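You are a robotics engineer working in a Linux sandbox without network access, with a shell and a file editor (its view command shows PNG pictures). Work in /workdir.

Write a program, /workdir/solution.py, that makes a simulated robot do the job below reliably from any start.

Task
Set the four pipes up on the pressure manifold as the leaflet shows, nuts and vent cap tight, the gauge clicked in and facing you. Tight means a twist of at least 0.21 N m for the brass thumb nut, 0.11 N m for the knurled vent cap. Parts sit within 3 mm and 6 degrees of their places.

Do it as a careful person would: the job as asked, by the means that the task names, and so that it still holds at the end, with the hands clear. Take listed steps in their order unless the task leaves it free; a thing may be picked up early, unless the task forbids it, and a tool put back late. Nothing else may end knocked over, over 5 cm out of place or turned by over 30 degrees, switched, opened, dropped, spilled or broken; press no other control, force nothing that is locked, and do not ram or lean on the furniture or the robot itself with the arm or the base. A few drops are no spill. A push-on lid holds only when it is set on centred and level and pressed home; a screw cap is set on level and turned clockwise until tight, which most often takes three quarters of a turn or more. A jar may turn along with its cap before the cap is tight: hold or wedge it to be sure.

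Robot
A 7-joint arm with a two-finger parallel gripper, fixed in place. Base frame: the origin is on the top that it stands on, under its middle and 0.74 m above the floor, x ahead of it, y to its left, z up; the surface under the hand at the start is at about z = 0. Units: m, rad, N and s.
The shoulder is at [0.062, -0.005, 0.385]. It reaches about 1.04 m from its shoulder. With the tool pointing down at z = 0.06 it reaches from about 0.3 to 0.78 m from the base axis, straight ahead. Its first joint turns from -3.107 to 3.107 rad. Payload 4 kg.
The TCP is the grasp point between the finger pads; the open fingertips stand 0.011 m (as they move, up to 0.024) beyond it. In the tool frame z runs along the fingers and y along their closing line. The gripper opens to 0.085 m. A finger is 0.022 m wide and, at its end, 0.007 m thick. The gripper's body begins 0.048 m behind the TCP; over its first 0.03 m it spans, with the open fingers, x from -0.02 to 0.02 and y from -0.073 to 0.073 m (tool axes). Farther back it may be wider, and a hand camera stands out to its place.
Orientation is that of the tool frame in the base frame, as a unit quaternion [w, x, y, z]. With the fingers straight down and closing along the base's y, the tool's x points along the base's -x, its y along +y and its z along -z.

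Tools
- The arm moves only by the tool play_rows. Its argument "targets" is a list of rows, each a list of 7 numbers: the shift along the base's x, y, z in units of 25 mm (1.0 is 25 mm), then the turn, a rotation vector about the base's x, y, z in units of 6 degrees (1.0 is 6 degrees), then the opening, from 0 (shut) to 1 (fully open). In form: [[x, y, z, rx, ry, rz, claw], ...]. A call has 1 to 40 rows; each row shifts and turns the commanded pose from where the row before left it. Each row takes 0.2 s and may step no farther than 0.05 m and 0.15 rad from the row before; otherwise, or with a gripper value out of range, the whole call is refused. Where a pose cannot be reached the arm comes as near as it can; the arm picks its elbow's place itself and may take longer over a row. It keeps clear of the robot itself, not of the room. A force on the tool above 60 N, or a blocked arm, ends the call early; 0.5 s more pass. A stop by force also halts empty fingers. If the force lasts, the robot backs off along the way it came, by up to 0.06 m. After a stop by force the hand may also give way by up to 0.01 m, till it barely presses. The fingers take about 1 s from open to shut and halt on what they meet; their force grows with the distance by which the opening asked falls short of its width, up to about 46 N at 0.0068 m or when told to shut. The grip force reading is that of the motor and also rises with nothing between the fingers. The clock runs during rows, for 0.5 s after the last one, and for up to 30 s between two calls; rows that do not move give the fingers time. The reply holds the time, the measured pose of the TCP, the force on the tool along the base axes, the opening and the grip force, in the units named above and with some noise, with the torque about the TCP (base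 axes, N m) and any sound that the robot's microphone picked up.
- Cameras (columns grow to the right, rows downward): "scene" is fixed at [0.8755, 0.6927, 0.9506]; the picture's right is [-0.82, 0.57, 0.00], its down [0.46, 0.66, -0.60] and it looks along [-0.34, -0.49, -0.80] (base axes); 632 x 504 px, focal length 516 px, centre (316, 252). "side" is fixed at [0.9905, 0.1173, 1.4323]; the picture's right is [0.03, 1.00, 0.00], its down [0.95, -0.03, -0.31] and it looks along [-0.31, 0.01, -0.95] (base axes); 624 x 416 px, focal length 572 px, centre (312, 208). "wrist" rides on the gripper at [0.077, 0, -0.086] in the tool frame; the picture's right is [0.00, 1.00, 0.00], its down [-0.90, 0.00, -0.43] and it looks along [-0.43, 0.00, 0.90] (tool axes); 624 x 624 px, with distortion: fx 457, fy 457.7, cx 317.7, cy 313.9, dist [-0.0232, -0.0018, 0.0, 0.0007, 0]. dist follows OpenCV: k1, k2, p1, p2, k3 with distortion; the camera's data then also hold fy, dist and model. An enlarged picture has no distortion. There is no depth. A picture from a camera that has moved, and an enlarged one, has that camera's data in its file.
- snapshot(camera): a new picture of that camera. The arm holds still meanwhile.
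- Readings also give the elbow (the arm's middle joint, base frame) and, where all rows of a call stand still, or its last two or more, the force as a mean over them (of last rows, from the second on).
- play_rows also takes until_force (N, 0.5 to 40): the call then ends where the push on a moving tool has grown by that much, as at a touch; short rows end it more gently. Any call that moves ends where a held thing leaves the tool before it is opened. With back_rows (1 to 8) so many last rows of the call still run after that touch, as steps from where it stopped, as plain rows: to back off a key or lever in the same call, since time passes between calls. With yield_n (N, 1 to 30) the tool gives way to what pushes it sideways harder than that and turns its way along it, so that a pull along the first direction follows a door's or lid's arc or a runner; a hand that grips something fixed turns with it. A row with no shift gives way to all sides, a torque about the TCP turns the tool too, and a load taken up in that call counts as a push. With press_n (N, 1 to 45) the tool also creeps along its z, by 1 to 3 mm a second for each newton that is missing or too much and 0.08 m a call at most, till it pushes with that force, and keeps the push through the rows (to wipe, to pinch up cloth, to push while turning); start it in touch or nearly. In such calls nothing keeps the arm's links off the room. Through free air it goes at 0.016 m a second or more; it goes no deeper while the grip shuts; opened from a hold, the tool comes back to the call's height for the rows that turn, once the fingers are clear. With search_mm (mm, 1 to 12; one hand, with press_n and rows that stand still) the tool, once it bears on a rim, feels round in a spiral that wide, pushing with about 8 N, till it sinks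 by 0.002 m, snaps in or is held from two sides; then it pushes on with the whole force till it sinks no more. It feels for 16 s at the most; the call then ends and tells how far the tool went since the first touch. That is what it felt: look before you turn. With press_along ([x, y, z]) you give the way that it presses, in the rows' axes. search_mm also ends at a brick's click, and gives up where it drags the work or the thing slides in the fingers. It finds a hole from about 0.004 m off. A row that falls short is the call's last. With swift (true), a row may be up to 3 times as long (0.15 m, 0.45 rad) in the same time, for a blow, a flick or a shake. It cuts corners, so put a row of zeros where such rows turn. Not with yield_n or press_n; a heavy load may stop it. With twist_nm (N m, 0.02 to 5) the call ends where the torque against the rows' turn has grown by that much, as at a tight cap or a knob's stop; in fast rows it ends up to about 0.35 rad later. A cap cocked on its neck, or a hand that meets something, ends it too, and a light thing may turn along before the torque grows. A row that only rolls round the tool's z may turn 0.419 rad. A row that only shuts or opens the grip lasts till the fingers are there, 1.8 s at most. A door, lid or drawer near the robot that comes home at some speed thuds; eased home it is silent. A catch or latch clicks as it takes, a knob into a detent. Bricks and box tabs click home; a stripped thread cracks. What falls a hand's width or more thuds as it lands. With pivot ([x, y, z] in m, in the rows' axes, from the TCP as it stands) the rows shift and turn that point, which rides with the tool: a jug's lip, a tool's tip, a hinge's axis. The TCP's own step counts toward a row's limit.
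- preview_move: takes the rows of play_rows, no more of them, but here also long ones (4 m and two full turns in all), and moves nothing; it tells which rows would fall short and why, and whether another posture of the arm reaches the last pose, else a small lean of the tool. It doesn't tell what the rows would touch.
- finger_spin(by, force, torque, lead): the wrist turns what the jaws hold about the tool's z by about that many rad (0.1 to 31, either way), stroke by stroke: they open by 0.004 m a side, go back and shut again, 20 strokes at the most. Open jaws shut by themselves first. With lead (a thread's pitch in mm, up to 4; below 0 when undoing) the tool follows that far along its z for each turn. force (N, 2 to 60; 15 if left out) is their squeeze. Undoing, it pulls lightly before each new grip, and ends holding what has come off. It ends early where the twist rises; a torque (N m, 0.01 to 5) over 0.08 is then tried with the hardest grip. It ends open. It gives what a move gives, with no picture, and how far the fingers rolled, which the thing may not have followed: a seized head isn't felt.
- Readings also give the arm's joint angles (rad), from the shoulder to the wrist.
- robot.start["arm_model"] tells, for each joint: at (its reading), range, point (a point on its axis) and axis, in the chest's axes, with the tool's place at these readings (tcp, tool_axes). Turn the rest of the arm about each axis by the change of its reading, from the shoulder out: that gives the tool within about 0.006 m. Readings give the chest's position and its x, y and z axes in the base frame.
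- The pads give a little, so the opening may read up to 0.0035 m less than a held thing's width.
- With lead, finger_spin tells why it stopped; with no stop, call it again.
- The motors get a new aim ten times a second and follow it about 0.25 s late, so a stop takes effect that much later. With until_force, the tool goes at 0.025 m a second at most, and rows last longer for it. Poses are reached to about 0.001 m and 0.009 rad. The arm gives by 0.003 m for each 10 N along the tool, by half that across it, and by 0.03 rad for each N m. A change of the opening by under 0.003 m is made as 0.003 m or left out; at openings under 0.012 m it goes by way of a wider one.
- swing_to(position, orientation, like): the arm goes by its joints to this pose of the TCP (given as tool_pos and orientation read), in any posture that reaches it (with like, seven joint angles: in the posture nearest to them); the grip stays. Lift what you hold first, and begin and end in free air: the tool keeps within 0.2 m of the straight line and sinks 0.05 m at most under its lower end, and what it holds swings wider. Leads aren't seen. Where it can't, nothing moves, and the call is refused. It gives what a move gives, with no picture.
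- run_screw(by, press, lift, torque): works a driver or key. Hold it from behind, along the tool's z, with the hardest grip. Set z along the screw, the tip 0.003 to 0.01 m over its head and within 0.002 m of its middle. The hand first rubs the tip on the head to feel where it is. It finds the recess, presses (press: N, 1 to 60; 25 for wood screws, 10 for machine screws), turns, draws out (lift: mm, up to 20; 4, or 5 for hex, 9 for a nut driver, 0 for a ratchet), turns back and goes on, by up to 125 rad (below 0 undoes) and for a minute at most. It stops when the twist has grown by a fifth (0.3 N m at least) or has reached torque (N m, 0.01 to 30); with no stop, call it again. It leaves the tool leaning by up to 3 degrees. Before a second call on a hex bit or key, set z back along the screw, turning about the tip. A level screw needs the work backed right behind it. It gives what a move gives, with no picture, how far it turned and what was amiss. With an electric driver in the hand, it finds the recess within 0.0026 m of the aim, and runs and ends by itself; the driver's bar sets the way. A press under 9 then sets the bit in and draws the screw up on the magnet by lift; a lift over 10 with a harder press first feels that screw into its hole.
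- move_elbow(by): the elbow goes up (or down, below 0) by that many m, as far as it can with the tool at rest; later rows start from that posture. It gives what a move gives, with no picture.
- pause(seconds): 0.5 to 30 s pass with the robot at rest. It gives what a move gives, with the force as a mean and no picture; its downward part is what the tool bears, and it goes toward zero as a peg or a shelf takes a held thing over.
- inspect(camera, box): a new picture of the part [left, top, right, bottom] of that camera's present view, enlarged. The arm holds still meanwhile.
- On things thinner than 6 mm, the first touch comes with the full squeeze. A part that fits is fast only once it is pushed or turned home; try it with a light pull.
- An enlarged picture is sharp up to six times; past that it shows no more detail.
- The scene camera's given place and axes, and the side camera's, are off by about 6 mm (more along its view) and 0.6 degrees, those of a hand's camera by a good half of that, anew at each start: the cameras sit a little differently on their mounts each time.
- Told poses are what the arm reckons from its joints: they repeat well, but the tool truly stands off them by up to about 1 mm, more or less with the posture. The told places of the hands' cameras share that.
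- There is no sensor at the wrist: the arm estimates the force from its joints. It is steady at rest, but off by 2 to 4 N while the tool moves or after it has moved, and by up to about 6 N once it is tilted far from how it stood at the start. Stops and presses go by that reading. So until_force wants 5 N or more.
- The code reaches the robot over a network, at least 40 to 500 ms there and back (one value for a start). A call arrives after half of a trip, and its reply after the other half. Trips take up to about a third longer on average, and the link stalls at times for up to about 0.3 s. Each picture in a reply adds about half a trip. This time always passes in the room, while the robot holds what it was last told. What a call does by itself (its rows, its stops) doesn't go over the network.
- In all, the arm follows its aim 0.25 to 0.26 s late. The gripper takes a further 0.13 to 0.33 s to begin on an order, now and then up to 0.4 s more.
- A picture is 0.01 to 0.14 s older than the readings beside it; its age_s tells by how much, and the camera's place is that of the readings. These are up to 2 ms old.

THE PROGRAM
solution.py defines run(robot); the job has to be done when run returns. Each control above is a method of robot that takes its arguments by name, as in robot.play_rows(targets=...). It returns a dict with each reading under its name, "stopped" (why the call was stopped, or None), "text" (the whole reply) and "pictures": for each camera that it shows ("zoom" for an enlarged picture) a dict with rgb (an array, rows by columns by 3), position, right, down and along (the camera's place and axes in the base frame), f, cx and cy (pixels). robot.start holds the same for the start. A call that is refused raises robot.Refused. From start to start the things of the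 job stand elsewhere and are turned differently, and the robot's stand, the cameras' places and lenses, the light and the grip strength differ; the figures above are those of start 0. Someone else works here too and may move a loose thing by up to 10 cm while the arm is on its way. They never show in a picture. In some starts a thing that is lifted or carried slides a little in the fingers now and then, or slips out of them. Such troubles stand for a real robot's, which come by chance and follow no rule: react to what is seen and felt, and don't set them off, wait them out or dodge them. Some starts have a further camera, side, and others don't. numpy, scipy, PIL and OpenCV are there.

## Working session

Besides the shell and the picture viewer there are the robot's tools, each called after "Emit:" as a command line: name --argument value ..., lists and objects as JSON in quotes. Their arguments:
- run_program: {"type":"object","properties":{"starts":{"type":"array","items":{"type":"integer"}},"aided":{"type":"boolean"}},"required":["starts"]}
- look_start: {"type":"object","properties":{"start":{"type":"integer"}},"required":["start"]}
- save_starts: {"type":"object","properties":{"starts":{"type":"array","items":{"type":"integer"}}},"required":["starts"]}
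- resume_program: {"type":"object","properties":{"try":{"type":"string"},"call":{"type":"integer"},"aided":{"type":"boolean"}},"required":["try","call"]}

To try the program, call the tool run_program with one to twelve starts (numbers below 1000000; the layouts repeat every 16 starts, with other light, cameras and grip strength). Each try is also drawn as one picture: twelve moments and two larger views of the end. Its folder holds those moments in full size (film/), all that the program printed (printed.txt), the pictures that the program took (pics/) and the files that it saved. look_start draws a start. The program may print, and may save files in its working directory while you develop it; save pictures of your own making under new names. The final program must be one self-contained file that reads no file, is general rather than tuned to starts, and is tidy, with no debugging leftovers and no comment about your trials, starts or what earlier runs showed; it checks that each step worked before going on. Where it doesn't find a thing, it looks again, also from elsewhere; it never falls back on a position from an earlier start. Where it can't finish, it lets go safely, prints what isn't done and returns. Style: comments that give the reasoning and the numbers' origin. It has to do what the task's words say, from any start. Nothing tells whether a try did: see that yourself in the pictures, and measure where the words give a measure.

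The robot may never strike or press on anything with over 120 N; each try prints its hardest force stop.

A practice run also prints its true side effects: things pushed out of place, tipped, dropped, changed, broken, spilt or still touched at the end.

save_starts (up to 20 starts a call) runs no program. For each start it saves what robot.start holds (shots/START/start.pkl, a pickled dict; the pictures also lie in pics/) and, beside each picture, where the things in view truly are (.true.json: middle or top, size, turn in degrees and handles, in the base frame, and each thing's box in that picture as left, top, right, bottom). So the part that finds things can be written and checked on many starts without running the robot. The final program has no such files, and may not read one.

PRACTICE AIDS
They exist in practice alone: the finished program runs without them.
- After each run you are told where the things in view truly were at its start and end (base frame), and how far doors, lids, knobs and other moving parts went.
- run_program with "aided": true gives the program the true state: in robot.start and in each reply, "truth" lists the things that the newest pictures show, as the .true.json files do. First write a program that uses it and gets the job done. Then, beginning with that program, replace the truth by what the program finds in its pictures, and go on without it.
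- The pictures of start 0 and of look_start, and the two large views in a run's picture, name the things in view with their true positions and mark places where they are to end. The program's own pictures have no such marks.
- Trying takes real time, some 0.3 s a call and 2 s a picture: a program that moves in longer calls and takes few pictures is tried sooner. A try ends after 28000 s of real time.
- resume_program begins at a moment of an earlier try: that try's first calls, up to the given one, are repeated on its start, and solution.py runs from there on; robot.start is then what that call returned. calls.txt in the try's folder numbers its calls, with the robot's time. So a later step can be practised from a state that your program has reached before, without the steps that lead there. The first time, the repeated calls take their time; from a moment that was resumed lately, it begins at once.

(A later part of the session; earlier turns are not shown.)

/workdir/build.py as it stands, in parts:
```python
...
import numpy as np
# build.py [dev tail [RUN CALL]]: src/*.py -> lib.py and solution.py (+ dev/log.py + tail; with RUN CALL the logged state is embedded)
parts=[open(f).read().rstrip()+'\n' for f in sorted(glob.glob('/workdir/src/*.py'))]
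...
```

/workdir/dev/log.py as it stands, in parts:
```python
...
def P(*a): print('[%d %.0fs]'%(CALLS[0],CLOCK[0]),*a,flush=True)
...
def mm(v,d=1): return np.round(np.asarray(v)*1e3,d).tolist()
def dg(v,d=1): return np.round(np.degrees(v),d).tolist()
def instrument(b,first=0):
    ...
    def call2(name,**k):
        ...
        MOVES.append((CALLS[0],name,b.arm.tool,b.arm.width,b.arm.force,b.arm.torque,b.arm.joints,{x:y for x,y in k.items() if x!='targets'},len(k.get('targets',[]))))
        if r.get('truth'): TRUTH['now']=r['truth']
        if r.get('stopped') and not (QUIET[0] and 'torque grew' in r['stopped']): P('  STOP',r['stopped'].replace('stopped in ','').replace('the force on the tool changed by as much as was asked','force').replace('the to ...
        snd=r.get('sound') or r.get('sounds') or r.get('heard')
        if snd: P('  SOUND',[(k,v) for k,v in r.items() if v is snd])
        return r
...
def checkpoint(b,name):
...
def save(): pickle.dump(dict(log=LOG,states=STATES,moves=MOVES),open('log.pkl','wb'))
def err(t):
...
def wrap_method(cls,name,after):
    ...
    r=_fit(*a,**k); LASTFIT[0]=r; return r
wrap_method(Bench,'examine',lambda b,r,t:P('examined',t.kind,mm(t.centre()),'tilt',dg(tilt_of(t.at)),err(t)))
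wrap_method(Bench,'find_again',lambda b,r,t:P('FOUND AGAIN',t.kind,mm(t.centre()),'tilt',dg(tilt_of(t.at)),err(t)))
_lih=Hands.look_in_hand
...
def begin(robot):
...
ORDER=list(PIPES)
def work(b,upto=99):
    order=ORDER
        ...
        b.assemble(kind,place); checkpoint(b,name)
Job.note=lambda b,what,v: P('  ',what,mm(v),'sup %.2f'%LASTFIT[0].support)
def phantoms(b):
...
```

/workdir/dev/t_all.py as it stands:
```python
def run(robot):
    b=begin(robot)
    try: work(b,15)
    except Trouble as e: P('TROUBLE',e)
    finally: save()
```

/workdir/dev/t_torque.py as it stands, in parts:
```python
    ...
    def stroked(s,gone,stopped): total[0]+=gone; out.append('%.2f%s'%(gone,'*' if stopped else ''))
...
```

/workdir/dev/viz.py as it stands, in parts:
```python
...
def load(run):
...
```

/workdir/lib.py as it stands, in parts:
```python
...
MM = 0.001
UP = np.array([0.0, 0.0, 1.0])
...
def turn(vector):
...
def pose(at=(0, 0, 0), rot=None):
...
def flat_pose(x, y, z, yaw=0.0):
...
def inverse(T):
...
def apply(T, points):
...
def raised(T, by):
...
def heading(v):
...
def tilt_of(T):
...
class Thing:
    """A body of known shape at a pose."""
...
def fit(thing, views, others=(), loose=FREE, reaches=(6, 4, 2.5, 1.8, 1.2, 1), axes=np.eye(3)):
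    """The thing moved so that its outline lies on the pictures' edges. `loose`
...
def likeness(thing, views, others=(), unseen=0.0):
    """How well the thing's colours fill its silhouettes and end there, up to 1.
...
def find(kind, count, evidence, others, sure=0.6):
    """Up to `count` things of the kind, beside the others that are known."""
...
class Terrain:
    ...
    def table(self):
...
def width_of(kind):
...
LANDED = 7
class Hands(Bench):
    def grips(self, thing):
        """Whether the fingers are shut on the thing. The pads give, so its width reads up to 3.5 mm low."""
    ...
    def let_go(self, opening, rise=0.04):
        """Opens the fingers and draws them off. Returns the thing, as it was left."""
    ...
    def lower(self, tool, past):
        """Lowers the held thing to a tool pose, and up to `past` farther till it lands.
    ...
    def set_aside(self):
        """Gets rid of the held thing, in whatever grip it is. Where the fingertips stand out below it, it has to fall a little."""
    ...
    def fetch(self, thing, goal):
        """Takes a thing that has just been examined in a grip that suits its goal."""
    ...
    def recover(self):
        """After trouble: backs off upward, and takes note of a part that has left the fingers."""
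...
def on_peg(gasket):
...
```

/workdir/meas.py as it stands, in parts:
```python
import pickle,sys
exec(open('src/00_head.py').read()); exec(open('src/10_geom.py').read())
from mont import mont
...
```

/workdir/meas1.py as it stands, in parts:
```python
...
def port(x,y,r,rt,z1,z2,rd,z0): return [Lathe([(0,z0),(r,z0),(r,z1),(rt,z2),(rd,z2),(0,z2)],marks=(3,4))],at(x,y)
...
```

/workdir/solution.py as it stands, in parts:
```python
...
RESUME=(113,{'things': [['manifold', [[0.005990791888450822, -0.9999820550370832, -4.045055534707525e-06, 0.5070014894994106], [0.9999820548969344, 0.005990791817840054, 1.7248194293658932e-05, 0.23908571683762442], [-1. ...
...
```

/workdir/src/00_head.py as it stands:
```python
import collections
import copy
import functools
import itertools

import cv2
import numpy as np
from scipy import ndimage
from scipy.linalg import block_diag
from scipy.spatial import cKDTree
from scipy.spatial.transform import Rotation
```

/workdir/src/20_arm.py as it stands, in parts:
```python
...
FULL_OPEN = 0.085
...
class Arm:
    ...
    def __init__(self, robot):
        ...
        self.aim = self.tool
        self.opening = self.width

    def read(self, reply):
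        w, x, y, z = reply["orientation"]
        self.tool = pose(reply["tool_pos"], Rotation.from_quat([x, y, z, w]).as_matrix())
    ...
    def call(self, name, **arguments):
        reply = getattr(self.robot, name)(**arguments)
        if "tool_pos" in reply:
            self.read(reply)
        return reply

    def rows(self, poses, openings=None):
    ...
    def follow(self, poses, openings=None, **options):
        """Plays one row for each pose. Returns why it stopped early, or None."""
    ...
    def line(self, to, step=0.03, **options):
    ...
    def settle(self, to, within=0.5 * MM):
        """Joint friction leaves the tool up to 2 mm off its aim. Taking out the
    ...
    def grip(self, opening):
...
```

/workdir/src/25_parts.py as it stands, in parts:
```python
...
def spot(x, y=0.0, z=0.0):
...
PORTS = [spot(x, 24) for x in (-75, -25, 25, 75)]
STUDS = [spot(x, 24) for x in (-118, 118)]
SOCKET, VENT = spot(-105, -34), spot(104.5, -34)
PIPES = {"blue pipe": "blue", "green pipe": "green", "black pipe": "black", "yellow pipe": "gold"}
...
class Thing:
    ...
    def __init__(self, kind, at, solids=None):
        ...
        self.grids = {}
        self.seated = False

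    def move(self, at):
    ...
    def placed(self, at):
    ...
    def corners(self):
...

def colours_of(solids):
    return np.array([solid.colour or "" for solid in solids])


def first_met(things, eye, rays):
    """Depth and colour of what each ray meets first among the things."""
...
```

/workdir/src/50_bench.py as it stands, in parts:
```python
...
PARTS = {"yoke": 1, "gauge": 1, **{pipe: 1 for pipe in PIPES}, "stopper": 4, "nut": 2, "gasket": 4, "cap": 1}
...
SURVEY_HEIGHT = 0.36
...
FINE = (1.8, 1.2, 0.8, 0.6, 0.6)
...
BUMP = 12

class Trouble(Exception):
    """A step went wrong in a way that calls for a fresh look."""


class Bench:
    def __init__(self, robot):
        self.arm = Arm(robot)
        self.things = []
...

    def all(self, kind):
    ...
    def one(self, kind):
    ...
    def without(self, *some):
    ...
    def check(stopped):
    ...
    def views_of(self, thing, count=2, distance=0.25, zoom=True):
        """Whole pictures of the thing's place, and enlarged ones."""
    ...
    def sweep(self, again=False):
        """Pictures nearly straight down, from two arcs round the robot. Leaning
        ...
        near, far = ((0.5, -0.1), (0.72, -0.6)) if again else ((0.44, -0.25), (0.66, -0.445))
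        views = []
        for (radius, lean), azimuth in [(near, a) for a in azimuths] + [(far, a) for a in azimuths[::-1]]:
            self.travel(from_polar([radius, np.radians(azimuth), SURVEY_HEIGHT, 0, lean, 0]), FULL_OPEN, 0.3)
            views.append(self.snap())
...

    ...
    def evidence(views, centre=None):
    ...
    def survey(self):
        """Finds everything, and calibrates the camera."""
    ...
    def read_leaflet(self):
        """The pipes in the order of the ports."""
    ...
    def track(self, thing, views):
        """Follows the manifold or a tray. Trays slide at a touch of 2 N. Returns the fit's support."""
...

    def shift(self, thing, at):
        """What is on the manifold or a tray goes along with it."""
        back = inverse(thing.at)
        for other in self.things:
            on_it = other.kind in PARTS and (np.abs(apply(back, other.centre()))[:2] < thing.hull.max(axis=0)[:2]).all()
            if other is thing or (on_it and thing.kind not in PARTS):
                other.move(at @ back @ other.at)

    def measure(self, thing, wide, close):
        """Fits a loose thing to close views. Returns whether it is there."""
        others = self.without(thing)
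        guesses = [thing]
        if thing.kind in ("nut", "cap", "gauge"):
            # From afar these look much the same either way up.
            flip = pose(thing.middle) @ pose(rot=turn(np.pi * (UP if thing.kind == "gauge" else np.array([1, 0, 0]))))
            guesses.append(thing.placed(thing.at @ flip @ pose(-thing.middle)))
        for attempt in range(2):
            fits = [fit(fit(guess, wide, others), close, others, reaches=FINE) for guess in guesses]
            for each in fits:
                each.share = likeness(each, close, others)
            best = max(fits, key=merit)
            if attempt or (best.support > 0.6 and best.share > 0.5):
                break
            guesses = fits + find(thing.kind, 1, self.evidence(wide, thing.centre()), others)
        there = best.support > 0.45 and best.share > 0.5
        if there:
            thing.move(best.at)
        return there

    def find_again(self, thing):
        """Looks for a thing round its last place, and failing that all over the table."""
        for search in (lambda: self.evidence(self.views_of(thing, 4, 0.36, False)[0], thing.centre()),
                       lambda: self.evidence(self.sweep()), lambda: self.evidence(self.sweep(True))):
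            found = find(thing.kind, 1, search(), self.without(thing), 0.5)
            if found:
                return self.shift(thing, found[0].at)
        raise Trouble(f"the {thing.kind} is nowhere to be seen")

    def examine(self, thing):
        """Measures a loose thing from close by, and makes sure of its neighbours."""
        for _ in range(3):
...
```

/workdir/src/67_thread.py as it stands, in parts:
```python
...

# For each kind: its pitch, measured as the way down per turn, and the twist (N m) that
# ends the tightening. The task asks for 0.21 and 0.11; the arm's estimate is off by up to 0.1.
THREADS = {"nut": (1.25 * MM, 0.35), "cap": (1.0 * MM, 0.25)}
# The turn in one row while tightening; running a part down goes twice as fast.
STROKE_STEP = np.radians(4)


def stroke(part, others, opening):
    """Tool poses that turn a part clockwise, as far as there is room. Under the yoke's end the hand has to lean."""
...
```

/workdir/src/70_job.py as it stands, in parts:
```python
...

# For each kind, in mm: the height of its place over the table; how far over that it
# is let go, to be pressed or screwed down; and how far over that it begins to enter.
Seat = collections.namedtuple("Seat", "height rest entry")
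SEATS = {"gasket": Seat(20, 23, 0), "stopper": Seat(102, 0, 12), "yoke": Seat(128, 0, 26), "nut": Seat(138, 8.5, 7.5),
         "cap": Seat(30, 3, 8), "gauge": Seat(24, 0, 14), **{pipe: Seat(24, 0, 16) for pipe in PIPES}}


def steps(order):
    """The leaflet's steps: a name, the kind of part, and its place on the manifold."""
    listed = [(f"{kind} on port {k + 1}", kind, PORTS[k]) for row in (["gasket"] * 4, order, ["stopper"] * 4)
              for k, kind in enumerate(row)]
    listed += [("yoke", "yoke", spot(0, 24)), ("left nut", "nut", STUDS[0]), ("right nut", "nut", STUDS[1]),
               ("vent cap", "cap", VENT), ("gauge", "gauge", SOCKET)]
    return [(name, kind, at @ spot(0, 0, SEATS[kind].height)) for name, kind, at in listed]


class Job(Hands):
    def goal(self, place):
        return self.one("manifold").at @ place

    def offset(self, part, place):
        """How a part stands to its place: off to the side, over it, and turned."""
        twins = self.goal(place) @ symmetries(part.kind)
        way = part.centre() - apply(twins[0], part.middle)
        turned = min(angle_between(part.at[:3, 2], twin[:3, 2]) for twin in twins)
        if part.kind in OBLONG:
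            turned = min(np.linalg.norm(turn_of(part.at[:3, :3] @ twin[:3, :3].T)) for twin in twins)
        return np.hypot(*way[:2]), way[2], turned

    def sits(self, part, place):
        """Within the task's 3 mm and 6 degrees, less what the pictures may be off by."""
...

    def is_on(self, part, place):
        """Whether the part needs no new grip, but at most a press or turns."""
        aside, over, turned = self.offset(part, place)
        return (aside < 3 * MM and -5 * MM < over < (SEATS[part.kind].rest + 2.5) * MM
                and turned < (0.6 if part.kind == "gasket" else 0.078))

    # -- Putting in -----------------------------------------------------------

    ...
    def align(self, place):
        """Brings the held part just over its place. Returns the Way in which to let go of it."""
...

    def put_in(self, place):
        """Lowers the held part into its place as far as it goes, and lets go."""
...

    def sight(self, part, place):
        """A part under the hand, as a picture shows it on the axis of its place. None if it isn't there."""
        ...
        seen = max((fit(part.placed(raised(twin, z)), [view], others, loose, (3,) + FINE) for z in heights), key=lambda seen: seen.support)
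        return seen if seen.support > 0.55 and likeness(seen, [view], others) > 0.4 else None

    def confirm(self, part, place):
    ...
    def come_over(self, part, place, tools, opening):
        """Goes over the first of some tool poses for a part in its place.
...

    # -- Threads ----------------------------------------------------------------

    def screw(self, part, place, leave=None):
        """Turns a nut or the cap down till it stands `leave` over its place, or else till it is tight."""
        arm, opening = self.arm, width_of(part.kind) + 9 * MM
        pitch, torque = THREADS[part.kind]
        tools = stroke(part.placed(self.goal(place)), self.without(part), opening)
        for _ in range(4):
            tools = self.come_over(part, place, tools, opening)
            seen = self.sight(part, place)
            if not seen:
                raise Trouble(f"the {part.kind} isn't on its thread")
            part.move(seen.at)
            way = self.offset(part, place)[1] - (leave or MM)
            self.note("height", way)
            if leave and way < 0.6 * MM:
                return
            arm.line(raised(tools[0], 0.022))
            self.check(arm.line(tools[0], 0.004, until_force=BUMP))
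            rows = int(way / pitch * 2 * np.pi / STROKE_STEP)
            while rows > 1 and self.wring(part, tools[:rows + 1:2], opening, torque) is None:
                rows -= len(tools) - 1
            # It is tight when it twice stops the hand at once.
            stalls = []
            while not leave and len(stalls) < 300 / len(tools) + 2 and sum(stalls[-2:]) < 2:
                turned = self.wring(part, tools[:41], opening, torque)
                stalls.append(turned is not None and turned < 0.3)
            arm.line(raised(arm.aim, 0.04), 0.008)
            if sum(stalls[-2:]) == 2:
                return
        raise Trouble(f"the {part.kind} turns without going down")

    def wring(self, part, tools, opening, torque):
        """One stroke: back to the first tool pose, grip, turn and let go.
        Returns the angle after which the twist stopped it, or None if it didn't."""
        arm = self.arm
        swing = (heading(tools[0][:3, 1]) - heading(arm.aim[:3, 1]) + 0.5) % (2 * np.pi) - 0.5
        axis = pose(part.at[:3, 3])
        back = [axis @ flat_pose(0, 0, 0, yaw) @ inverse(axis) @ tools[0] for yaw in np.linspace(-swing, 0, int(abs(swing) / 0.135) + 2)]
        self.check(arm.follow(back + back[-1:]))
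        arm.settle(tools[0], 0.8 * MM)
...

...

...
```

```bash
cd /workdir; cp -r src dbg/src_before_run; python3 - <<'E'
import re
def sub(f,a,b,n=1):
    s=open(f).read(); assert s.count(a)>=1,(f,a); open(f,'w').write(s.replace(a,b) if n==0 else s.replace(a,b,n))
# arm: sounds
sub('src/20_arm.py','''        self.opening = self.width

    def read''','''        self.opening = self.width
        self.heard = ""

    def read''')
sub('src/20_arm.py','''        if "tool_pos" in reply:
            self.read(reply)
''','''        if "tool_pos" in reply:
            self.read(reply)
        self.heard += str(reply.get("heard") or "")
''')
sub('src/25_parts.py','spot(104.5, -34)','spot(105, -34)')
sub('src/25_parts.py','self.seated = False\n','self.seated = self.missed = False\n')
# bench
sub('src/50_bench.py','''class Bench:
''','''class Lost(Trouble):
    """A thing wasn't found anywhere on the table."""


class Bench:
''')
s=open('src/50_bench.py').read()
i=s.index('    def shift(self, thing, at):')
s=s[:i]+'''    def shift(self, thing, at):
        """What is on the manifold or a tray goes along with it."""
        riders = [other for other in self.things if other.kind in PARTS and thing.kind not in PARTS and bears(thing, other)]
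        change = at @ inverse(thing.at)
        for other in [thing] + riders:
            other.move(change @ other.at)

    def measure(self, thing, wide, close, also):
        """Fits a loose thing to close views, from its last pose and those in `also`. Returns whether it is there."""
        others = self.without(thing)
        guesses = [thing] + [thing.placed(at) for at in also]
        if thing.kind in ("nut", "cap", "gauge"):
            # From afar these look much the same either way up.
            flip = pose(thing.middle) @ pose(rot=turn(np.pi * (UP if thing.kind == "gauge" else np.array([1, 0, 0]))))
            guesses.append(thing.placed(thing.at @ flip @ pose(-thing.middle)))
        for attempt in range(2):
            fits = [fit(fit(guess, wide, others), close, others, reaches=FINE) for guess in guesses]
            for each in fits:
                each.share = likeness(each, close, others)
            best = max(fits, key=merit)
            if attempt or (best.support > 0.6 and best.share > 0.5):
                break
            guesses = fits + find(thing.kind, 1, self.evidence(wide, thing.centre()), others)
        there = best.support > 0.45 and best.share > 0.5
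        if there:
            thing.move(best.at)
        return there

    def find_near(self, thing):
        """Looks for a thing within 0.2 m of its last place. Returns whether it is there."""
        wide, _ = self.views_of(thing, 4, 0.36, False)
        found = find(thing.kind, 1, self.evidence(wide, thing.centre()), self.without(thing), 0.5)
        if found:
            self.shift(thing, found[0].at)
        return bool(found)

    def seek(self, kind, others):
        """Looks all over the table for one more thing of a kind."""
        for again in (False, True):
            for thing in find(kind, 1, self.evidence(self.sweep(again)), others, 0.5):
                return thing
        raise Lost(f"the {kind} is nowhere to be seen")

    def find_again(self, thing):
        if not self.find_near(thing):
            self.shift(thing, self.seek(thing.kind, self.without(thing)).at)

    def examine(self, thing, also=()):
        """Measures a loose thing from close by, and makes sure of its neighbours."""
        for _ in range(3):
            wide, close = self.views_of(thing)
            centre = thing.centre()
            for base in self.all("gasket tray") + self.all("yoke tray") + self.all("manifold"):
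                if bears(base, thing, 0.04):
                    self.track(base, wide)
            there = self.measure(thing, wide, close, also)
            # One that has moved lay at the edge of the enlarged pictures.
            sharp = there and np.linalg.norm(thing.centre() - centre) < 0.015
            for other in self.without(thing):
                near = other.kind in PARTS and np.linalg.norm(other.centre() - centre) < 0.15
                if near and not (other.seated or other.missed) and likeness(other, wide, self.without(other), unseen=1) < 0.35:
                    other.missed = not self.find_near(other)
            if sharp:
                return
            if not there:
                self.find_again(thing)
            also = ()
        raise Trouble(f"the {thing.kind} can't be made out")
'''
open('src/50_bench.py','w').write(s)
sub('src/25_parts.py','''def colours_of(solids):''','''def bears(base, part, margin=0.0):
    """Whether a part lies over the manifold or a tray, or within a margin of it."""
    return (np.abs(apply(inverse(base.at), part.centre()))[:2] < base.hull.max(axis=0)[:2] + margin).all()


def colours_of(solids):''')
sub('src/67_thread.py','''# For each kind: its pitch, measured as the way down per turn, and the twist (N m) that
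# ends the tightening. The task asks for 0.21 and 0.11; the arm's estimate is off by up to 0.1.
THREADS = {"nut": (1.25 * MM, 0.35), "cap": (1.0 * MM, 0.25)}
# The turn in one row while tightening; running a part down goes twice as fast.
STROKE_STEP = np.radians(4)
''','''# For each kind: its pitch, which is the way down in one turn, and the twist (N m) that ends the
# tightening. The task asks for 0.21 and 0.11; the arm's estimate is off by up to 0.1 in a slow turn.
Thread = collections.namedtuple("Thread", "pitch twist")
THREADS = {"nut": Thread(1.25 * MM, 0.32), "cap": Thread(1.0 * MM, 0.22)}
# The turn in one row. A stop comes a row late, so more would strain a thread that is tight.
STROKE_STEP = np.radians(4)
''')
s=open('src/70_job.py').read()
a=s.index('# For each kind, in mm: the height'); b=s.index('class Job(Hands):')
s=s[:a]+'''# For each kind, in mm: the height of its place over the table; how far over that it
# comes to rest, to be pressed or screwed down; and how far over that it begins to enter.
Seat = collections.namedtuple("Seat", "height rest entry")
SEATS = {"gasket": Seat(20, 23, 0), "stopper": Seat(102, 0, 12), "yoke": Seat(128, 0, 26), "nut": Seat(138, 8.5, 7.5),
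         "cap": Seat(29.5, 3, 8.5), "gauge": Seat(24, 1.5, 12.5), **{pipe: Seat(24, 0, 16) for pipe in PIPES}}


class Step:
    """A step of the leaflet: a kind of part, its place on the manifold, and the part once it is chosen."""

    def __init__(self, name, kind, at):
        self.name, self.kind, self.place = name, kind, at @ spot(0, 0, SEATS[kind].height)
        self.part = None
        self.fastened = kind not in ("nut", "cap", "gauge")
        self.setbacks = 0

    def done(self):
        return self.part is not None and self.part.seated


def leaflet_steps(order):
    steps = [Step(f"{kind} on port {k + 1}", kind, PORTS[k])
             for row in (["gasket"] * 4, order, ["stopper"] * 4) for k, kind in enumerate(row)]
    return steps + [Step("yoke", "yoke", spot(0, 24)), Step("left nut", "nut", STUDS[0]),
                    Step("right nut, and both nuts tight", "nut", STUDS[1]),
                    Step("vent cap", "cap", VENT), Step("gauge", "gauge", SOCKET)]


'''+s[b:]
s=s.replace('''class Job(Hands):
    def goal''','''class Job(Hands):
    def __init__(self, robot):
        super().__init__(robot)
        self.steps = []

    def goal''')
a=s.index('    def is_on(self'); b=s.index('    # -- Putting in')
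s=s[:a]+'''    def is_on(self, part, place):
        """Whether a gasket needs only a press, or a nut or the cap only turns."""
        aside, over, turned = self.offset(part, place)
        most = 0.6 if part.kind == "gasket" else 0.15 if part.kind in THREADS else 0
        return aside < 4 * MM and -6 * MM < over < (SEATS[part.kind].rest + 3) * MM and turned < most

'''+s[b:]
a=s.index('    def put_in(self'); b=s.index('    def sight(self')
s=s[:a]+'''    def put_in(self, step):
        """Lowers the held part into its place as far as it goes, and lets go."""
        way = self.align(step.place)
        self.arm.heard = ""
        if step.kind == "gasket":
            # A fingertip fills part of its bore, so it is let fall from just over the port.
            self.check(self.arm.line(way.tool))
        else:
            self.lower(way.tool, 3 * MM)
        if step.kind == "gauge":
            step.fastened = self.click()
        self.let_go(way.opening)

    def click(self):
        """Presses the held gauge home, no harder than need be. Returns whether it was heard to snap in."""
        arm = self.arm
        # It takes up to 45 N. The arm gives 0.3 mm for each newton, and the stop comes
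        # a row late, so the last press reaches about 50 N.
        for force, stride in ((18, MM), (30, MM), (40, 2.5 * MM)):
            if "snap" not in arm.heard and self.grips(self.held):
                arm.line(raised(arm.tool, -0.004 - 0.4 * MM * force), stride, until_force=force)
                arm.line(arm.tool)
        return "snap" in arm.heard

'''+s[b:]
s=s.replace("seen.support > 0.55 and","seen.support > 0.45 and")
a=s.index('    # -- Threads ---')
s=s[:a]+'''    # -- Threads ----------------------------------------------------------------

    def screw(self, step, home):
        """Turns a nut or the cap till it is tight, or if not `home`, down to a millimetre over its seat."""
        arm, part, place = self.arm, step.part, step.place
        opening, tight = width_of(part.kind) + 9 * MM, False
        tools = stroke(part.placed(self.goal(place)), self.without(part), opening)
        for _ in range(5):
            tools = self.come_over(part, place, tools, opening)
            seen = self.sight(part, place)
            if not seen:
                raise Trouble(f"the {part.kind} isn't on its thread")
            part.move(seen.at)
            over = self.offset(part, place)[1]
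            self.note("height", over)
            if tight if home else over < 1.6 * MM:
                return
            if over < -2.2 * MM:
                raise Trouble(f"the {part.kind} goes down past its seat")
            arm.line(raised(tools[0], 0.022))
            self.check(arm.line(tools[0], 0.004, until_force=BUMP))
            rows_a_metre = 2 * np.pi / STROKE_STEP / THREADS[part.kind].pitch
            if home:
                tight = self.tighten(part, tools[:41], opening, (over + 1.5 * MM) * rows_a_metre)
            else:
                rows = int((over - MM) * rows_a_metre)
                while rows > 1 and self.wring(part, tools[:rows + 1], opening, 2) is None:
                    rows -= len(tools) - 1
            arm.line(raised(arm.aim, 0.04), 0.008)
        raise Trouble(f"the {part.kind} turns without going down")

    def tighten(self, part, tools, opening, rows):
        """Strokes of about so many rows in all. Returns whether the part is tight: it then
        stops the hand twice running, within the 0.3 rad that the pads may give."""
        stalls = 0
        for _ in range(int(max(rows, 0) / len(tools)) + 3):
            turned = self.wring(part, tools, opening, 1)
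            stalls = stalls + 1 if turned is not None and turned < 0.3 else 0
            if stalls == 2:
                return True
        return False

    def wring(self, part, tools, opening, pace):
        """One stroke, by `pace` of the tool poses in a row: back to the first one, grip, turn and let go.
        Returns the angle after which the twist stopped it, or None if it didn't."""
        arm, thread = self.arm, THREADS[part.kind]

        def turned_from(tool, to):
            return (heading(tool[:3, 1]) - heading(to[:3, 1]) + 0.5) % (2 * np.pi) - 0.5

        swing, axis = turned_from(tools[0], arm.aim), pose(part.at[:3, 3])
        back = [axis @ flat_pose(0, 0, 0, yaw) @ inverse(axis) @ tools[0] for yaw in np.linspace(-swing, 0, int(abs(swing) / 0.135) + 2)]
        self.check(arm.follow(back + back[-1:]))
        arm.settle(tools[0], 0.8 * MM)
        arm.grip(0)
        if not self.grips(part):
            arm.grip(opening)
            raise Trouble(f"the {part.kind} isn't between the fingers")
        start = arm.tool
        rows = [raised(tool, -k * STROKE_STEP / (2 * np.pi) * thread.pitch) for k, tool in enumerate(tools)]
        stopped = arm.follow(rows[pace::pace], twist_nm=thread.twist)
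        turned = turned_from(start, arm.tool)
        self.stroked(turned, stopped)
        arm.grip(opening)
        if stopped and "torque" not in stopped:
            self.check(stopped)
        return turned if stopped else None

    def fasten(self, step):
        """A nut that is tightened alone tips the yoke, so both are run down first."""
        alike = [other for other in self.steps if other.kind == step.kind]
        if step.kind == "nut":
            self.screw(step, home=False)
        if step is alike[-1]:
            for other in alike:
                self.screw(other, home=True)
        step.fastened = True

    # -- One step, and all of them ------------------------------------------------

    def choose(self, kind):
        """The loose part of a kind that has most room round it."""
        parts = [part for part in self.all(kind) if all(part is not step.part for step in self.steps)]
        if not parts:
            parts = [self.seek(kind, self.things)]
            self.things += parts
        tall = np.vstack([thing.corners() for thing in self.things if thing.kind in PARTS or thing.kind == "leaflet"])
        return min(parts, key=lambda part: (np.hypot(*(tall - part.centre())[:, :2].T) < 0.06).sum())

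    def look_at(self, part, place):
        """Examines a part. One that was last known over its place may be anywhere on its way in."""
        goal, seat, also = self.goal(place), SEATS[part.kind], []
        if self.offset(part, place)[0] < 0.02:
            also = [part.at] + [raised(goal, z * MM) for z in np.arange(0, seat.rest + seat.entry + 1, 4)]
            part.move(raised(goal, seat.rest * MM / 2))
        self.examine(part, also)

    def assemble(self, step):
        """Does one step, going on from wherever an earlier try has left its part."""
        kind, place = step.kind, step.place
        if self.held and self.held is not step.part:
            self.set_aside()
        part = step.part = step.part or self.choose(kind)
        if not self.held:
            self.look_at(part, place)
            if step.fastened and self.sits(part, place):
                return
            if not self.is_on(part, place):
                if kind == "gasket" and on_peg(part) and not bears(self.one("manifold"), part):
                    self.flick(part)
                self.fetch(part, raised(self.goal(place), SEATS[kind].rest * MM))
        if self.held:
            self.put_in(step)
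        if kind == "gasket":
            self.press_gasket(part, place)
        if kind in THREADS:
            self.fasten(step)
        if not step.fastened:
            raise Trouble(f"the {kind} doesn't click in")
        self.confirm(part, place)

    def review(self):
        """Looks the manifold over. A part that has left its place has to be put in anew."""
        manifold = self.one("manifold")
        wide, _ = self.views_of(manifold, 2, 0.33, False)
        self.track(manifold, wide)
        for step in reversed(self.steps):
            if step.done():
                part, others = step.part, self.without(step.part)
                # What lies under another part can't have left before that one.
                covered = np.isfinite(first_met([other for other in others if other.seated], part.centre(), UP[None])[0][0])
                part.seated = covered or likeness(part, wide, others, unseen=1) > 0.3

    def work(self):
        """Does the steps in their order, and looks the work over after each setback and at the end."""
        unsure = False
        while unsure or self.undone():
            step = (self.undone() or self.steps[-1:])[0]
            try:
                if unsure and not self.held:
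                    self.review()
                    unsure = False
                else:
                    self.assemble(step)
                    step.part.seated = True
                    unsure = unsure or not self.undone()
            except Trouble as trouble:
                step.setbacks += 3 if isinstance(trouble, Lost) else 1
                if step.setbacks > 5:
                    raise
                print(f"{step.name}: {trouble}; trying again.")
                self.recover()
                unsure = any(other.done() for other in self.steps)

    def undone(self):
        return [step for step in self.steps if not step.done()]

    def prepare(self):
        """Finds the things and reads the leaflet."""
        for last in (False, False, True):
            try:
                self.survey()
                self.steps = leaflet_steps(self.read_leaflet())
                return
            except Trouble as trouble:
                if last:
                    raise
                print(f"Looking round: {trouble}; trying again.")
                self.recover()

    def withdraw(self):
        """Puts down whatever the hand holds, and takes it well clear."""
        arm = self.arm
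        try:
            if self.held:
                self.set_aside()
        except Trouble:
            self.recover()
        if self.held:
            arm.line(raised(arm.aim, -arm.aim[2, 3]), 0.005, until_force=LANDED)
            self.let_go(min(arm.width + 0.014, FULL_OPEN))
        arm.line(raised(arm.aim, max(SURVEY_HEIGHT - arm.aim[2, 3], 0)))


def run(robot):
    job = Job(robot)
    try:
        job.prepare()
        job.work()
        print("The manifold is set up.")
    except Trouble as trouble:
        print(f"Giving up: {trouble}. Not done: {'; '.join(step.name for step in job.undone()) or 'any of it'}.")
    job.withdraw()
'''
open('src/70_job.py','w').write(s)
E
python3 build.py && python3 -c "import lib" && grep -n "Refused" src/*.py
```

```text
src/20_arm.py:156:        except self.robot.Refused:
```

```bash
cd /workdir; python3 - <<'E'
def sub(f,a,b,n=1):
    s=open(f).read(); assert s.count(a)>=1,(f,a); open(f,'w').write(s.replace(a,b) if n==0 else s.replace(a,b,n))
T='''class Trouble(Exception):
    """A step went wrong in a way that calls for a fresh look."""


class Lost(Trouble):
    """A thing wasn't found anywhere on the table."""
'''
sub('src/50_bench.py',T+'\n\n','')
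open('src/00_head.py','a').write('\n\n'+T)
sub('src/20_arm.py','''        reply = getattr(self.robot, name)(**arguments)
''','''        try:
            reply = getattr(self.robot, name)(**arguments)
        except self.robot.Refused as refusal:
            raise Trouble(f"{name} was refused ({refusal})")
''')
sub('src/20_arm.py','''        except self.robot.Refused:
            return False''','''        except Trouble:
            return False''')
sub('src/50_bench.py','''        views = []
        for again in (False, True):
            views += self.sweep(again)''','''        self.things, views = [], []
        for again in (False, True):
            views += self.sweep(again)''')
sub('src/70_job.py','''        if step.kind == "gauge":
            step.fastened = self.click()
''','''        step.fastened = self.click() if step.kind == "gauge" else step.kind not in THREADS
''')
sub('src/70_job.py','''        if step is alike[-1]:
''','''        if all(other is step or other.done() for other in alike):
''')
sub('src/70_job.py','''        print(f"Giving up: {trouble}. Not done: {'; '.join(step.name for step in job.undone()) or 'any of it'}.")
''','''        undone = [step.name for step in job.undone()] if job.steps else ["every step"]
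        print(f"Giving up: {trouble}. Not done: {'; '.join(undone + ['the last look'])}.")
''')
s=open('dev/log.py').read()
s=s.replace("lambda b,r,t:P('examined'","lambda b,r,t,*a:P('examined'")
s=s.replace("wrap_method(Bench,'find_again',lambda b,r,t:P('FOUND AGAIN',t.kind,mm(t.centre()),'tilt',dg(tilt_of(t.at)),err(t)))",
"""wrap_method(Bench,'find_near',lambda b,r,t:P('FIND NEAR',r,t.kind,mm(t.centre()),'tilt',dg(tilt_of(t.at)),err(t)))
wrap_method(Bench,'seek',lambda b,t,*a:P('SOUGHT',t.kind,mm(t.centre()),'tilt',dg(tilt_of(t.at)),err(t)))
wrap_method(Job,'review',lambda b,r:P('reviewed; undone',[s.name for s in b.undone() if s.part]))
_measure=Bench.measure
def measure(b,t,*a):
    r=_measure(b,t,*a)
    if not r: P('  NOT THERE',t.kind,mm(t.centre()),err(t))
    return r
Bench.measure=measure
WATCH={}
def watch(b,r):
    # reports loose things whose true place jumps while they are not in the hand
    for x in r:
        k=x['name']; c=np.array(x['centre']); old=WATCH.setdefault(k,[])
        if not any(np.linalg.norm(c-o)<0.006 for o in old):
            if SURVEYED[0] and np.linalg.norm(c-b.arm.tool[:3,3])>0.06 and not (b.held and b.held.kind.split()[0] in k): P('  TRUTH new place',k,mm(c,0),'tilt',x.get('tilt'))
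            old.append(c)
SURVEYED=[False]""")
s=s.replace("if r.get('truth'): TRUTH['now']=r['truth']","if r.get('truth'): TRUTH['now']=r['truth']; watch(b,r['truth'])")
s=s.replace("P('  SOUND',[(k,v) for k,v in r.items() if v is snd])","P('  SOUND',[(k,v) for k,v in r.items() if v is snd]); b.arm.heard+='' if r.get('heard') else str(snd)")
a=s.index('def work(b'); e=s.index('Job.note=')
s=s[:a]+'''_assemble=Job.assemble
def assemble(b,step):
    _assemble(b,step); step.part.seated=True; checkpoint(b,step.name)
Job.assemble=assemble
_recover=Job.recover
def recover(b):
    P('RECOVER held',b.held and b.held.kind,'w',mm(b.arm.width),'tool',mm(b.arm.tool[:3,3],0)); _recover(b)
Job.recover=recover
def prepare(b):
    if not RESUME:
        b.prepare(); P('found',len(b.things),[s.kind for s in b.steps[4:8]]==ORDER,'manifold z',mm(b.one('manifold').at[2,3]))
        for t in b.things:
            if 'tray' in t.kind or t.kind=='manifold':
                o=[c for k,v in WATCH.items() if t.kind.split()[-1] in k for c in v]
                if o: P('  ',t.kind,'off',mm(min(np.linalg.norm((c-t.centre())[:2]) for c in o)),'sup %.2f'%getattr(t,'support',0))
        checkpoint(b,'survey')
    else:
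        b.steps=leaflet_steps(ORDER)
        for s in b.steps:
            for t in b.all(s.kind):
                if t.seated and b.offset(t,s.place)[0]<0.01: s.part=t; s.fastened=True
    SURVEYED[0]=True
def verdict(b):
    T=TRUTH.get('now') or []; m=[x for x in T if 'manifold' in x['name']]
    if not m: return
    M=b.one('manifold').at.copy(); M[:2,3]=m[0]['centre'][:2]; M[2,3]=0; out=[]
    for s in b.steps:
        g=apply(M@s.place,Thing(s.kind,np.eye(4)).middle); tt=[x for x in T if s.kind.split()[0] in x['name'] and np.linalg.norm(x['centre']-g)<0.02]
        if tt: d=tt[0]['centre']-g; out.append('%s %.1f/%.1f/%s'%(s.kind[:3],1e3*np.hypot(*d[:2]),1e3*d[2],tt[0].get('tilt')))
    P('TRUE aside/over/tilt',' '.join(out))
'''+s[e:]
open('dev/log.py','w').write(s)
open('dev/t_all.py','w').write('''def strip(b,step,levels):
    arm=b.arm; part,place=step.part,step.place; op=width_of(part.kind)+0.009; out=[]
    tools=stroke(part.placed(b.goal(place)),b.without(part),op); tools=b.come_over(part,place,tools,op)
    arm.line(raised(tools[0],0.022)); arm.line(tools[0],0.004,until_force=BUMP)
    for level in levels:
        THREADS[part.kind]=Thread(THREADS[part.kind].pitch,level); arm.heard=''
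        t=b.wring(part,tools[:21],op,1); out.append('%s:%s%s'%(level,t and round(t,2),arm.heard))
        if arm.heard or t is None: break
    arm.line(raised(arm.aim,0.04),0.008); P('STRIP',part.kind,' '.join(out))
STRIP=True
def run(robot):
    b=begin(robot)
    try:
        prepare(b); b.work(); verdict(b); P('DONE')
        if STRIP:
            QUIET[0]=True; Job.stroked=lambda *a:None
            strip(b,b.steps[15],(0.3,0.4,0.55,0.75,1.0)); strip(b,b.steps[13],(0.45,0.6,0.8,1.1))
    except Trouble as e: P('GIVING UP',e)
    finally: save()
    b.withdraw()
''')
E
python3 build.py dev/t_all.py && python3 -c "import solution"; du -sh runs runs/033_start0; df -h /workdir | tail -1; python3 - <<'E'
import json
t=json.load(open('/workdir/shots/4/pics/000_side.true.json')) if __import__('os').path.exists('/workdir/shots/4/pics/000_side.true.json') else json.load(open(sorted(__import__('glob').glob('/workdir/shots/4/**/*scene.true.json',recursive=True))[0]))
print(str(t)[:900]); print([x['name'] for x in (t if isinstance(t,list) else t['things'])])
E
```

```text
2.0G	runs
/dev/vda        252G  3.5G   78G   5% /
{'time_s': 0.0, 'things': [{'name': 'pressure manifold', 'centre': [0.525, 0.227, 0.077], 'size': [0.27, 0.11, 0.154], 'yaw': 87.0, 'tilt': 0, 'foot_top_z': [0.0, 0.154], 'box': [302, 166, 433, 223]}, {'name': 'flat gasket', 'centre': [0.605, -0.035, 0.022], 'size': [0.037, 0.037, 0.004], 'yaw': 90.0, 'tilt': 0, 'foot_top_z': [0.02, 0.024], 'box': [236, 226, 253, 244]}, {'name': 'blue test pipe', 'centre': [0.358, -0.212, 0.053], 'size': [0.032, 0.032, 0.09], 'yaw': 87.0, 'tilt': 1, 'foot_top_z': [0.008, 0.098], 'box': [148, 109, 174, 138]}, {'name': 'brass stopper', 'centre': [0.653, 0.18, 0.02], 'size': [0.036, 0.036, 0.039], 'yaw': -59.0, 'tilt': 0, 'foot_top_z':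 [0.0, 0.039], 'box': [336, 246, 354, 263]}, {'name': 'flat gasket', 'centre': [0.535, -0.035, 0.022], 'size': [0.037, 0.037, 0.004], 'yaw': 90.0, 'tilt': 0, 'foot_top_z': [0.02, 0.024], 'box': [236, 195, 253, 212]}, {'name': 
['pressure manifold', 'flat gasket', 'blue test pipe', 'brass stopper', 'flat gasket', 'green test pipe', 'brass stopper', 'flat gasket', 'black test pipe', 'brass stopper', 'flat gasket', 'yellow test pipe', 'brass stopper', 'clamp yoke', 'brass thumb nut', 'brass thumb nut']
```

Emit:
run_program --starts '[1,2,3,4,5,6,7,11,13,14]' --aided true

```text
start 1: the program ran to its end; ended at 2643 s after 1730 calls; force stops 0; side effects: none; picture: runs/036_start1/film.png
truly, at the start (base frame, m): pressure manifold middle [0.511, 0.041, 0.077], turned 88.0 degrees; flat gasket middle [0.605, -0.185, 0.022], turned 90.0 degrees; blue test pipe middle [0.625, -0.437, 0.045], turned 78.0 degrees; brass stopper middle [0.453, -0.371, 0.028], turned 86.0 degrees; flat gasket middle [0.535, -0.185, 0.022], turned 90.0 degrees; green test pipe middle [0.672, -0.322, 0.045], turned 95.0 degrees; brass stopper middle [0.535, -0.26, 0.028], turned 90.0 degrees; flat gasket middle [0.465, -0.185, 0.022], turned 90.0 degrees; black test pipe middle [0.411, -0.249, 0.053], turned -177.0 degrees; brass stopper middle [0.465, -0.26, 0.028], turned 90.0 degrees; flat gasket middle [0.395, -0.185, 0.022], turned 90.0 degrees; yellow test pipe middle [0.507, -0.33, 0.053], turned 113.0 degrees; brass stopper middle [0.489, -0.427, 0.02], turned 70.0 degrees; clamp yoke middle [0.5, 0.295, 0.025], turned 180.0 degrees; brass thumb nut middle [0.619, 0.1, 0.008], turned -43.0 degrees; brass thumb nut middle [0.506, 0.352, 0.016], turned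 -33.0 degrees
truly, at the end (base frame, m): pressure manifold middle [0.511, 0.041, 0.077], turned 88.0 degrees; flat gasket middle [0.485, -0.033, 0.023], turned 114.0 degrees; blue test pipe middle [0.485, -0.033, 0.07], turned 62.0 degrees; brass stopper middle [0.488, 0.067, 0.122], turned -138.0 degrees; flat gasket middle [0.486, 0.017, 0.023], turned 44.0 degrees; green test pipe middle [0.486, 0.018, 0.07], turned -157.0 degrees; brass stopper middle [0.485, -0.033, 0.122], turned 54.0 degrees; flat gasket middle [0.488, 0.067, 0.023], turned 176.0 degrees; black test pipe middle [0.488, 0.067, 0.07], turned -69.0 degrees; brass stopper middle [0.487, 0.018, 0.122], turned -165.0 degrees; flat gasket middle [0.489, 0.117, 0.023], turned 144.0 degrees; yellow test pipe middle [0.488, 0.117, 0.07], turned -133.0 degrees; brass stopper middle [0.488, 0.117, 0.122], turned -169.0 degrees; clamp yoke middle [0.487, 0.042, 0.134], turned -92.0 degrees; brass thumb nut middle [0.483, -0.076, 0.147], turned -118.0 degrees; brass thumb nut middle [0.49, 0.16, 0.147], turned -105.0 degrees
, 2.2, -0.6] w 27.3
[1205 2020s]   STOP row 18: twist F [2.9, 2.8, 0.9]
[1205 2020s]    stroke 1.22 STOP T [-0.46, 0.28, -0.05] F [2.9, 2.8, 0.9] w 27.9
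[1211 2030s]   STOP row 3: twist F [3.9, 3.6, 1.8]
[1211 2030s]    stroke 0.12 STOP T [-0.41, 0.48, -0.07] F [3.9, 3.6, 1.8] w 27.5
[1215 2036s]   STOP row 2: twist F [6.4, 5.9, 2.0]
[1215 2036s]    stroke 0.04 STOP T [-0.56, 0.72, -0.23] F [6.4, 5.9, 2.0] w 27.3
[1221 2045s]   track manifold [1.7, -0.5] -0.18 sup 0.71
vent cap: the cap isn't on its thread; trying again.
[1222 2045s] RECOVER held None w 36.3 tool [556.0, 154.0, 96.0]
[1229 2058s]   track manifold [-0.2, -0.1] -0.27 sup 0.17
[1229 2058s] reviewed; undone ['gasket on port 2', 'blue pipe on port 1', 'green pipe on port 2', 'black pipe on port 3', 'yellow pipe on port 4', 'stopper on port 1', 'stopper on port 2', 'stopper on port 3', 'stopper on port 4', 'yoke', 'left nut', 'right nut, and both nuts tight', 'vent cap']
[1238 2071s]   track manifold [-0.0, 0.0] -1.18 sup 0.01
[1238 2071s]   NOT THERE gasket [427.7, 7.4, 46.7] err [-58.3, -9.6, 23.7] tilt 0
[1251 2091s] FIND NEAR False blue pipe [471.0, -42.1, 79.2] tilt 0.2 err [-14.0, -9.1, 9.2] tilt 0
[1264 2116s] FIND NEAR False green pipe [429.1, 7.9, 101.5] tilt 0.3 err [-56.9, -10.1, 31.5] tilt 0
[1277 2138s] FIND NEAR False black pipe [431.9, 76.6, 101.7] tilt 0.1 err [-56.1, 9.6, 31.7] tilt 0
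[1291 2162s] FIND NEAR False stopper [471.8, -42.6, 138.5] tilt 1.0 err [-13.2, -9.6, 16.5] tilt 0
[1306 2185s] FIND NEAR False stopper [431.1, 7.4, 178.4] tilt 0.4 err [-55.9, -10.6, 56.4] tilt 0
[1319 2207s] FIND NEAR False gasket [427.7, 7.4, 46.7] tilt 0.0 err [-58.3, -9.6, 23.7] tilt 0
gasket on port 2: the gasket is nowhere to be seen; trying again.
[1500 2379s] RECOVER held None w 85.1 tool [-34.0, 714.0, 360.0]
[1507 2398s]   track manifold [-0.0, -0.0] -12.81 sup 0.00
[1507 2398s] reviewed; undone ['gasket on port 2', 'blue pipe on port 1', 'green pipe on port 2', 'black pipe on port 3', 'yellow pipe on port 4', 'stopper on port 1', 'stopper on port 2', 'stopper on port 3', 'stopper on port 4', 'yoke', 'left nut', 'right nut, and both nuts tight', 'vent cap']
[1517 2411s]   NOT THERE gasket [427.7, 7.4, 46.7] err [-58.3, -9.6, 23.7] tilt 0
[1531 2434s] FIND NEAR False yellow pipe [436.6, 145.4, 101.3] tilt 0.4 err [-51.4, 28.4, 31.3] tilt 0
[1545 2460s] FIND NEAR False gasket [427.7, 7.4, 46.7] tilt 0.0 err [-58.3, -9.6, 23.7] tilt 0
[1729 2637s] GIVING UP the gasket is nowhere to be seen

start 2: the program ran to its end; ended at 1675 s after 1389 calls; force stops 0; side effects: hm yoke on the floor; picture: runs/036_start2/film.png
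truly, at the start (base frame, m): pressure manifold middle [0.523, 0.17, 0.077], turned 135.0 degrees; flat gasket middle [0.771, 0.085, 0.022], turned 135.0 degrees; blue test pipe middle [0.848, 0.053, 0.053], turned -16.0 degrees; brass stopper middle [0.722, 0.203, 0.02], turned 117.0 degrees; flat gasket middle [0.721, 0.036, 0.022], turned 135.0 degrees; green test pipe middle [0.947, -0.126, 0.045], turned 154.0 degrees; brass stopper middle [0.774, -0.017, 0.028], turned 135.0 degrees; flat gasket middle [0.672, -0.014, 0.022], turned 135.0 degrees; black test pipe middle [0.646, 0.265, 0.045], turned -41.0 degrees; brass stopper middle [0.747, -0.081, 0.028], turned 48.0 degrees; flat gasket middle [0.622, -0.063, 0.022], turned 135.0 degrees; yellow test pipe middle [0.752, -0.254, 0.045], turned 140.0 degrees; brass stopper middle [0.85, -0.226, 0.02], turned -167.0 degrees; clamp yoke middle [0.347, 0.359, 0.025], turned -135.0 degrees; brass thumb nut middle [0.514, 0.324, 0.008], turned -20.0 degrees; brass thumb nut middle [0.297, 0.446, 0.017], turned -171.0 degrees
truly, at the end (base frame, m): pressure manifold middle [0.516, 0.165, 0.077], turned 139.0 degrees; flat gasket middle [0.556, 0.098, 0.023], turned -130.0 degrees; blue test pipe middle [0.556, 0.098, 0.07], turned -28.0 degrees; brass stopper middle [0.557, 0.098, 0.122], turned 88.0 degrees; flat gasket middle [0.443, 0.196, 0.023], turned 165.0 degrees; green test pipe middle [0.519, 0.131, 0.07], turned 112.0 degrees; brass stopper middle [0.444, 0.195, 0.123], turned 165.0 degrees; flat gasket middle [0.481, 0.163, 0.023], turned 143.0 degrees; black test pipe middle [0.481, 0.163, 0.07], turned -94.0 degrees; brass stopper middle [0.481, 0.163, 0.122], turned 149.0 degrees; flat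 gasket middle [0.519, 0.13, 0.023], turned -156.0 degrees; yellow test pipe middle [0.443, 0.195, 0.07], turned -60.0 degrees; brass stopper middle [0.519, 0.13, 0.122], turned -137.0 degrees; clamp yoke middle [0.618, 0.904, -0.735], turned -109.0 degrees; brass thumb nut middle [0.514, 0.324, 0.008], turned -20.0 degrees; brass thumb nut middle [0.297, 0.446, 0.017], turned -172.0 degrees
2.4, 0.4]
[724 1009s]   confirm stopper aside 0.2 over 0.1 turned 0.2 sup 0.88 err [0.7, 0.5, 0.1] tilt 0
[724 1009s] == stopper on port 4 (real 1651 cpu 74 rss 327)
[732 1016s] examined yoke [348.0, 359.2, 24.7] tilt 0.3 err [1.0, 0.2, -0.3] tilt 0
[732 1016s]   plan yoke lean 0 gap 7.0 > lean 0 goal
[746 1035s]   in hand yoke w 34.0 moved [0.5, 0.8, 0.0] [0.0, 1.0, 0.2] sup 0.65
[748 1040s]   TRUTH new place pressure manifold [516.0, 165.0, 77.0] tilt 0
[748 1040s]   TRUTH new place flat gasket [443.0, 196.0, 23.0] tilt 0
[748 1040s]   TRUTH new place green test pipe [519.0, 131.0, 70.0] tilt 0
[748 1040s]   TRUTH new place brass stopper [444.0, 195.0, 123.0] tilt 0
[748 1040s]   TRUTH new place flat gasket [481.0, 163.0, 23.0] tilt 0
[748 1040s]   TRUTH new place black test pipe [481.0, 163.0, 70.0] tilt 0
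[748 1040s]   TRUTH new place brass stopper [481.0, 163.0, 122.0] tilt 0
[748 1040s]   TRUTH new place flat gasket [519.0, 130.0, 23.0] tilt 0
[748 1040s]   TRUTH new place yellow test pipe [443.0, 195.0, 70.0] tilt 0
[748 1040s]   TRUTH new place brass stopper [519.0, 130.0, 122.0] tilt 0
[749 1040s]   in hand yoke w 34.0 moved [0.0, -0.5, -0.7] [-0.0, -0.6, 0.1] sup 0.68
[750 1040s]   track manifold [-1.2, 3.8] 0.15 sup 0.23
[765 1065s] FIND NEAR False manifold [523.4, 173.4, 78.4] tilt 0.0 err [7.4, 8.4, 1.4] tilt 0
[966 1276s]   STOP row 5: the held thing left the tool F [0.5, -1.8, -0.6]
[966 1276s]   SOUND [('heard', 'thud, thud')]
yoke: the arm stopped: stopped in row 5: the held thing left the tool; the commanded pose is now the measured one; trying again.
[966 1276s] RECOVER held yoke w 0.0 tool [477.0, 588.0, 395.0]
[967 1278s]   TRUTH new place clamp yoke [618.0, 904.0, -735.0] tilt 0
[967 1278s]   SOUND [('heard', 'thud')]
[973 1286s]   track manifold [-6.4, -8.5] 3.84 sup 0.32
[973 1286s] reviewed; undone ['yoke']
[981 1296s]   NOT THERE yoke [483.0, 596.5, 78.8] err [-135.0, -307.5, 813.8] tilt 0
[994 1314s] FIND NEAR False yoke [483.0, 596.5, 78.8] tilt 34.7 err [-135.0, -307.5, 813.8] tilt 0
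yoke: the yoke is nowhere to be seen; trying again.
[1176 1470s] RECOVER held None w 85.1 tool [-34.0, 714.0, 360.0]
[1183 1487s]   track manifold [-0.2, 0.1] 0.02 sup 0.38
[1183 1487s] reviewed; undone ['yoke']
[1191 1498s]   NOT THERE yoke [483.0, 596.5, 78.8] err [-135.0, -307.5, 813.8] tilt 0
[1204 1516s] FIND NEAR False yoke [483.0, 596.5, 78.8] tilt 34.7 err [-135.0, -307.5, 813.8] tilt 0
[1388 1671s] GIVING UP the yoke is nowhere to be seen

start 3: the program ran to its end; ended at 2650 s after 1540 calls; force stops 0; side effects: none; picture: runs/036_start3/film.png
truly, at the start (base frame, m): pressure manifold middle [0.53, 0.113, 0.077], turned 137.0 degrees; flat gasket middle [0.771, 0.014, 0.022], turned 135.0 degrees; blue test pipe middle [0.958, -0.115, 0.045], turned -52.0 degrees; brass stopper middle [0.695, -0.356, 0.02], turned -4.0 degrees; flat gasket middle [0.721, -0.035, 0.022], turned 135.0 degrees; green test pipe middle [0.932, -0.169, 0.045], turned -9.0 degrees; brass stopper middle [0.774, -0.088, 0.028], turned 135.0 degrees; flat gasket middle [0.672, -0.085, 0.022], turned 135.0 degrees; black test pipe middle [0.721, 0.089, 0.045], turned -149.0 degrees; brass stopper middle [0.725, -0.138, 0.028], turned 135.0 degrees; flat gasket middle [0.622, -0.134, 0.022], turned 135.0 degrees; yellow test pipe middle [0.797, -0.343, 0.045], turned -37.0 degrees; brass stopper middle [0.623, 0.151, 0.02], turned 46.0 degrees; clamp yoke middle [0.358, 0.288, 0.025], turned -133.0 degrees; brass thumb nut middle [0.375, 0.482, 0.012], turned 68.0 degrees; brass thumb nut middle [0.3, 0.398, 0.016], turned 175.0 degrees
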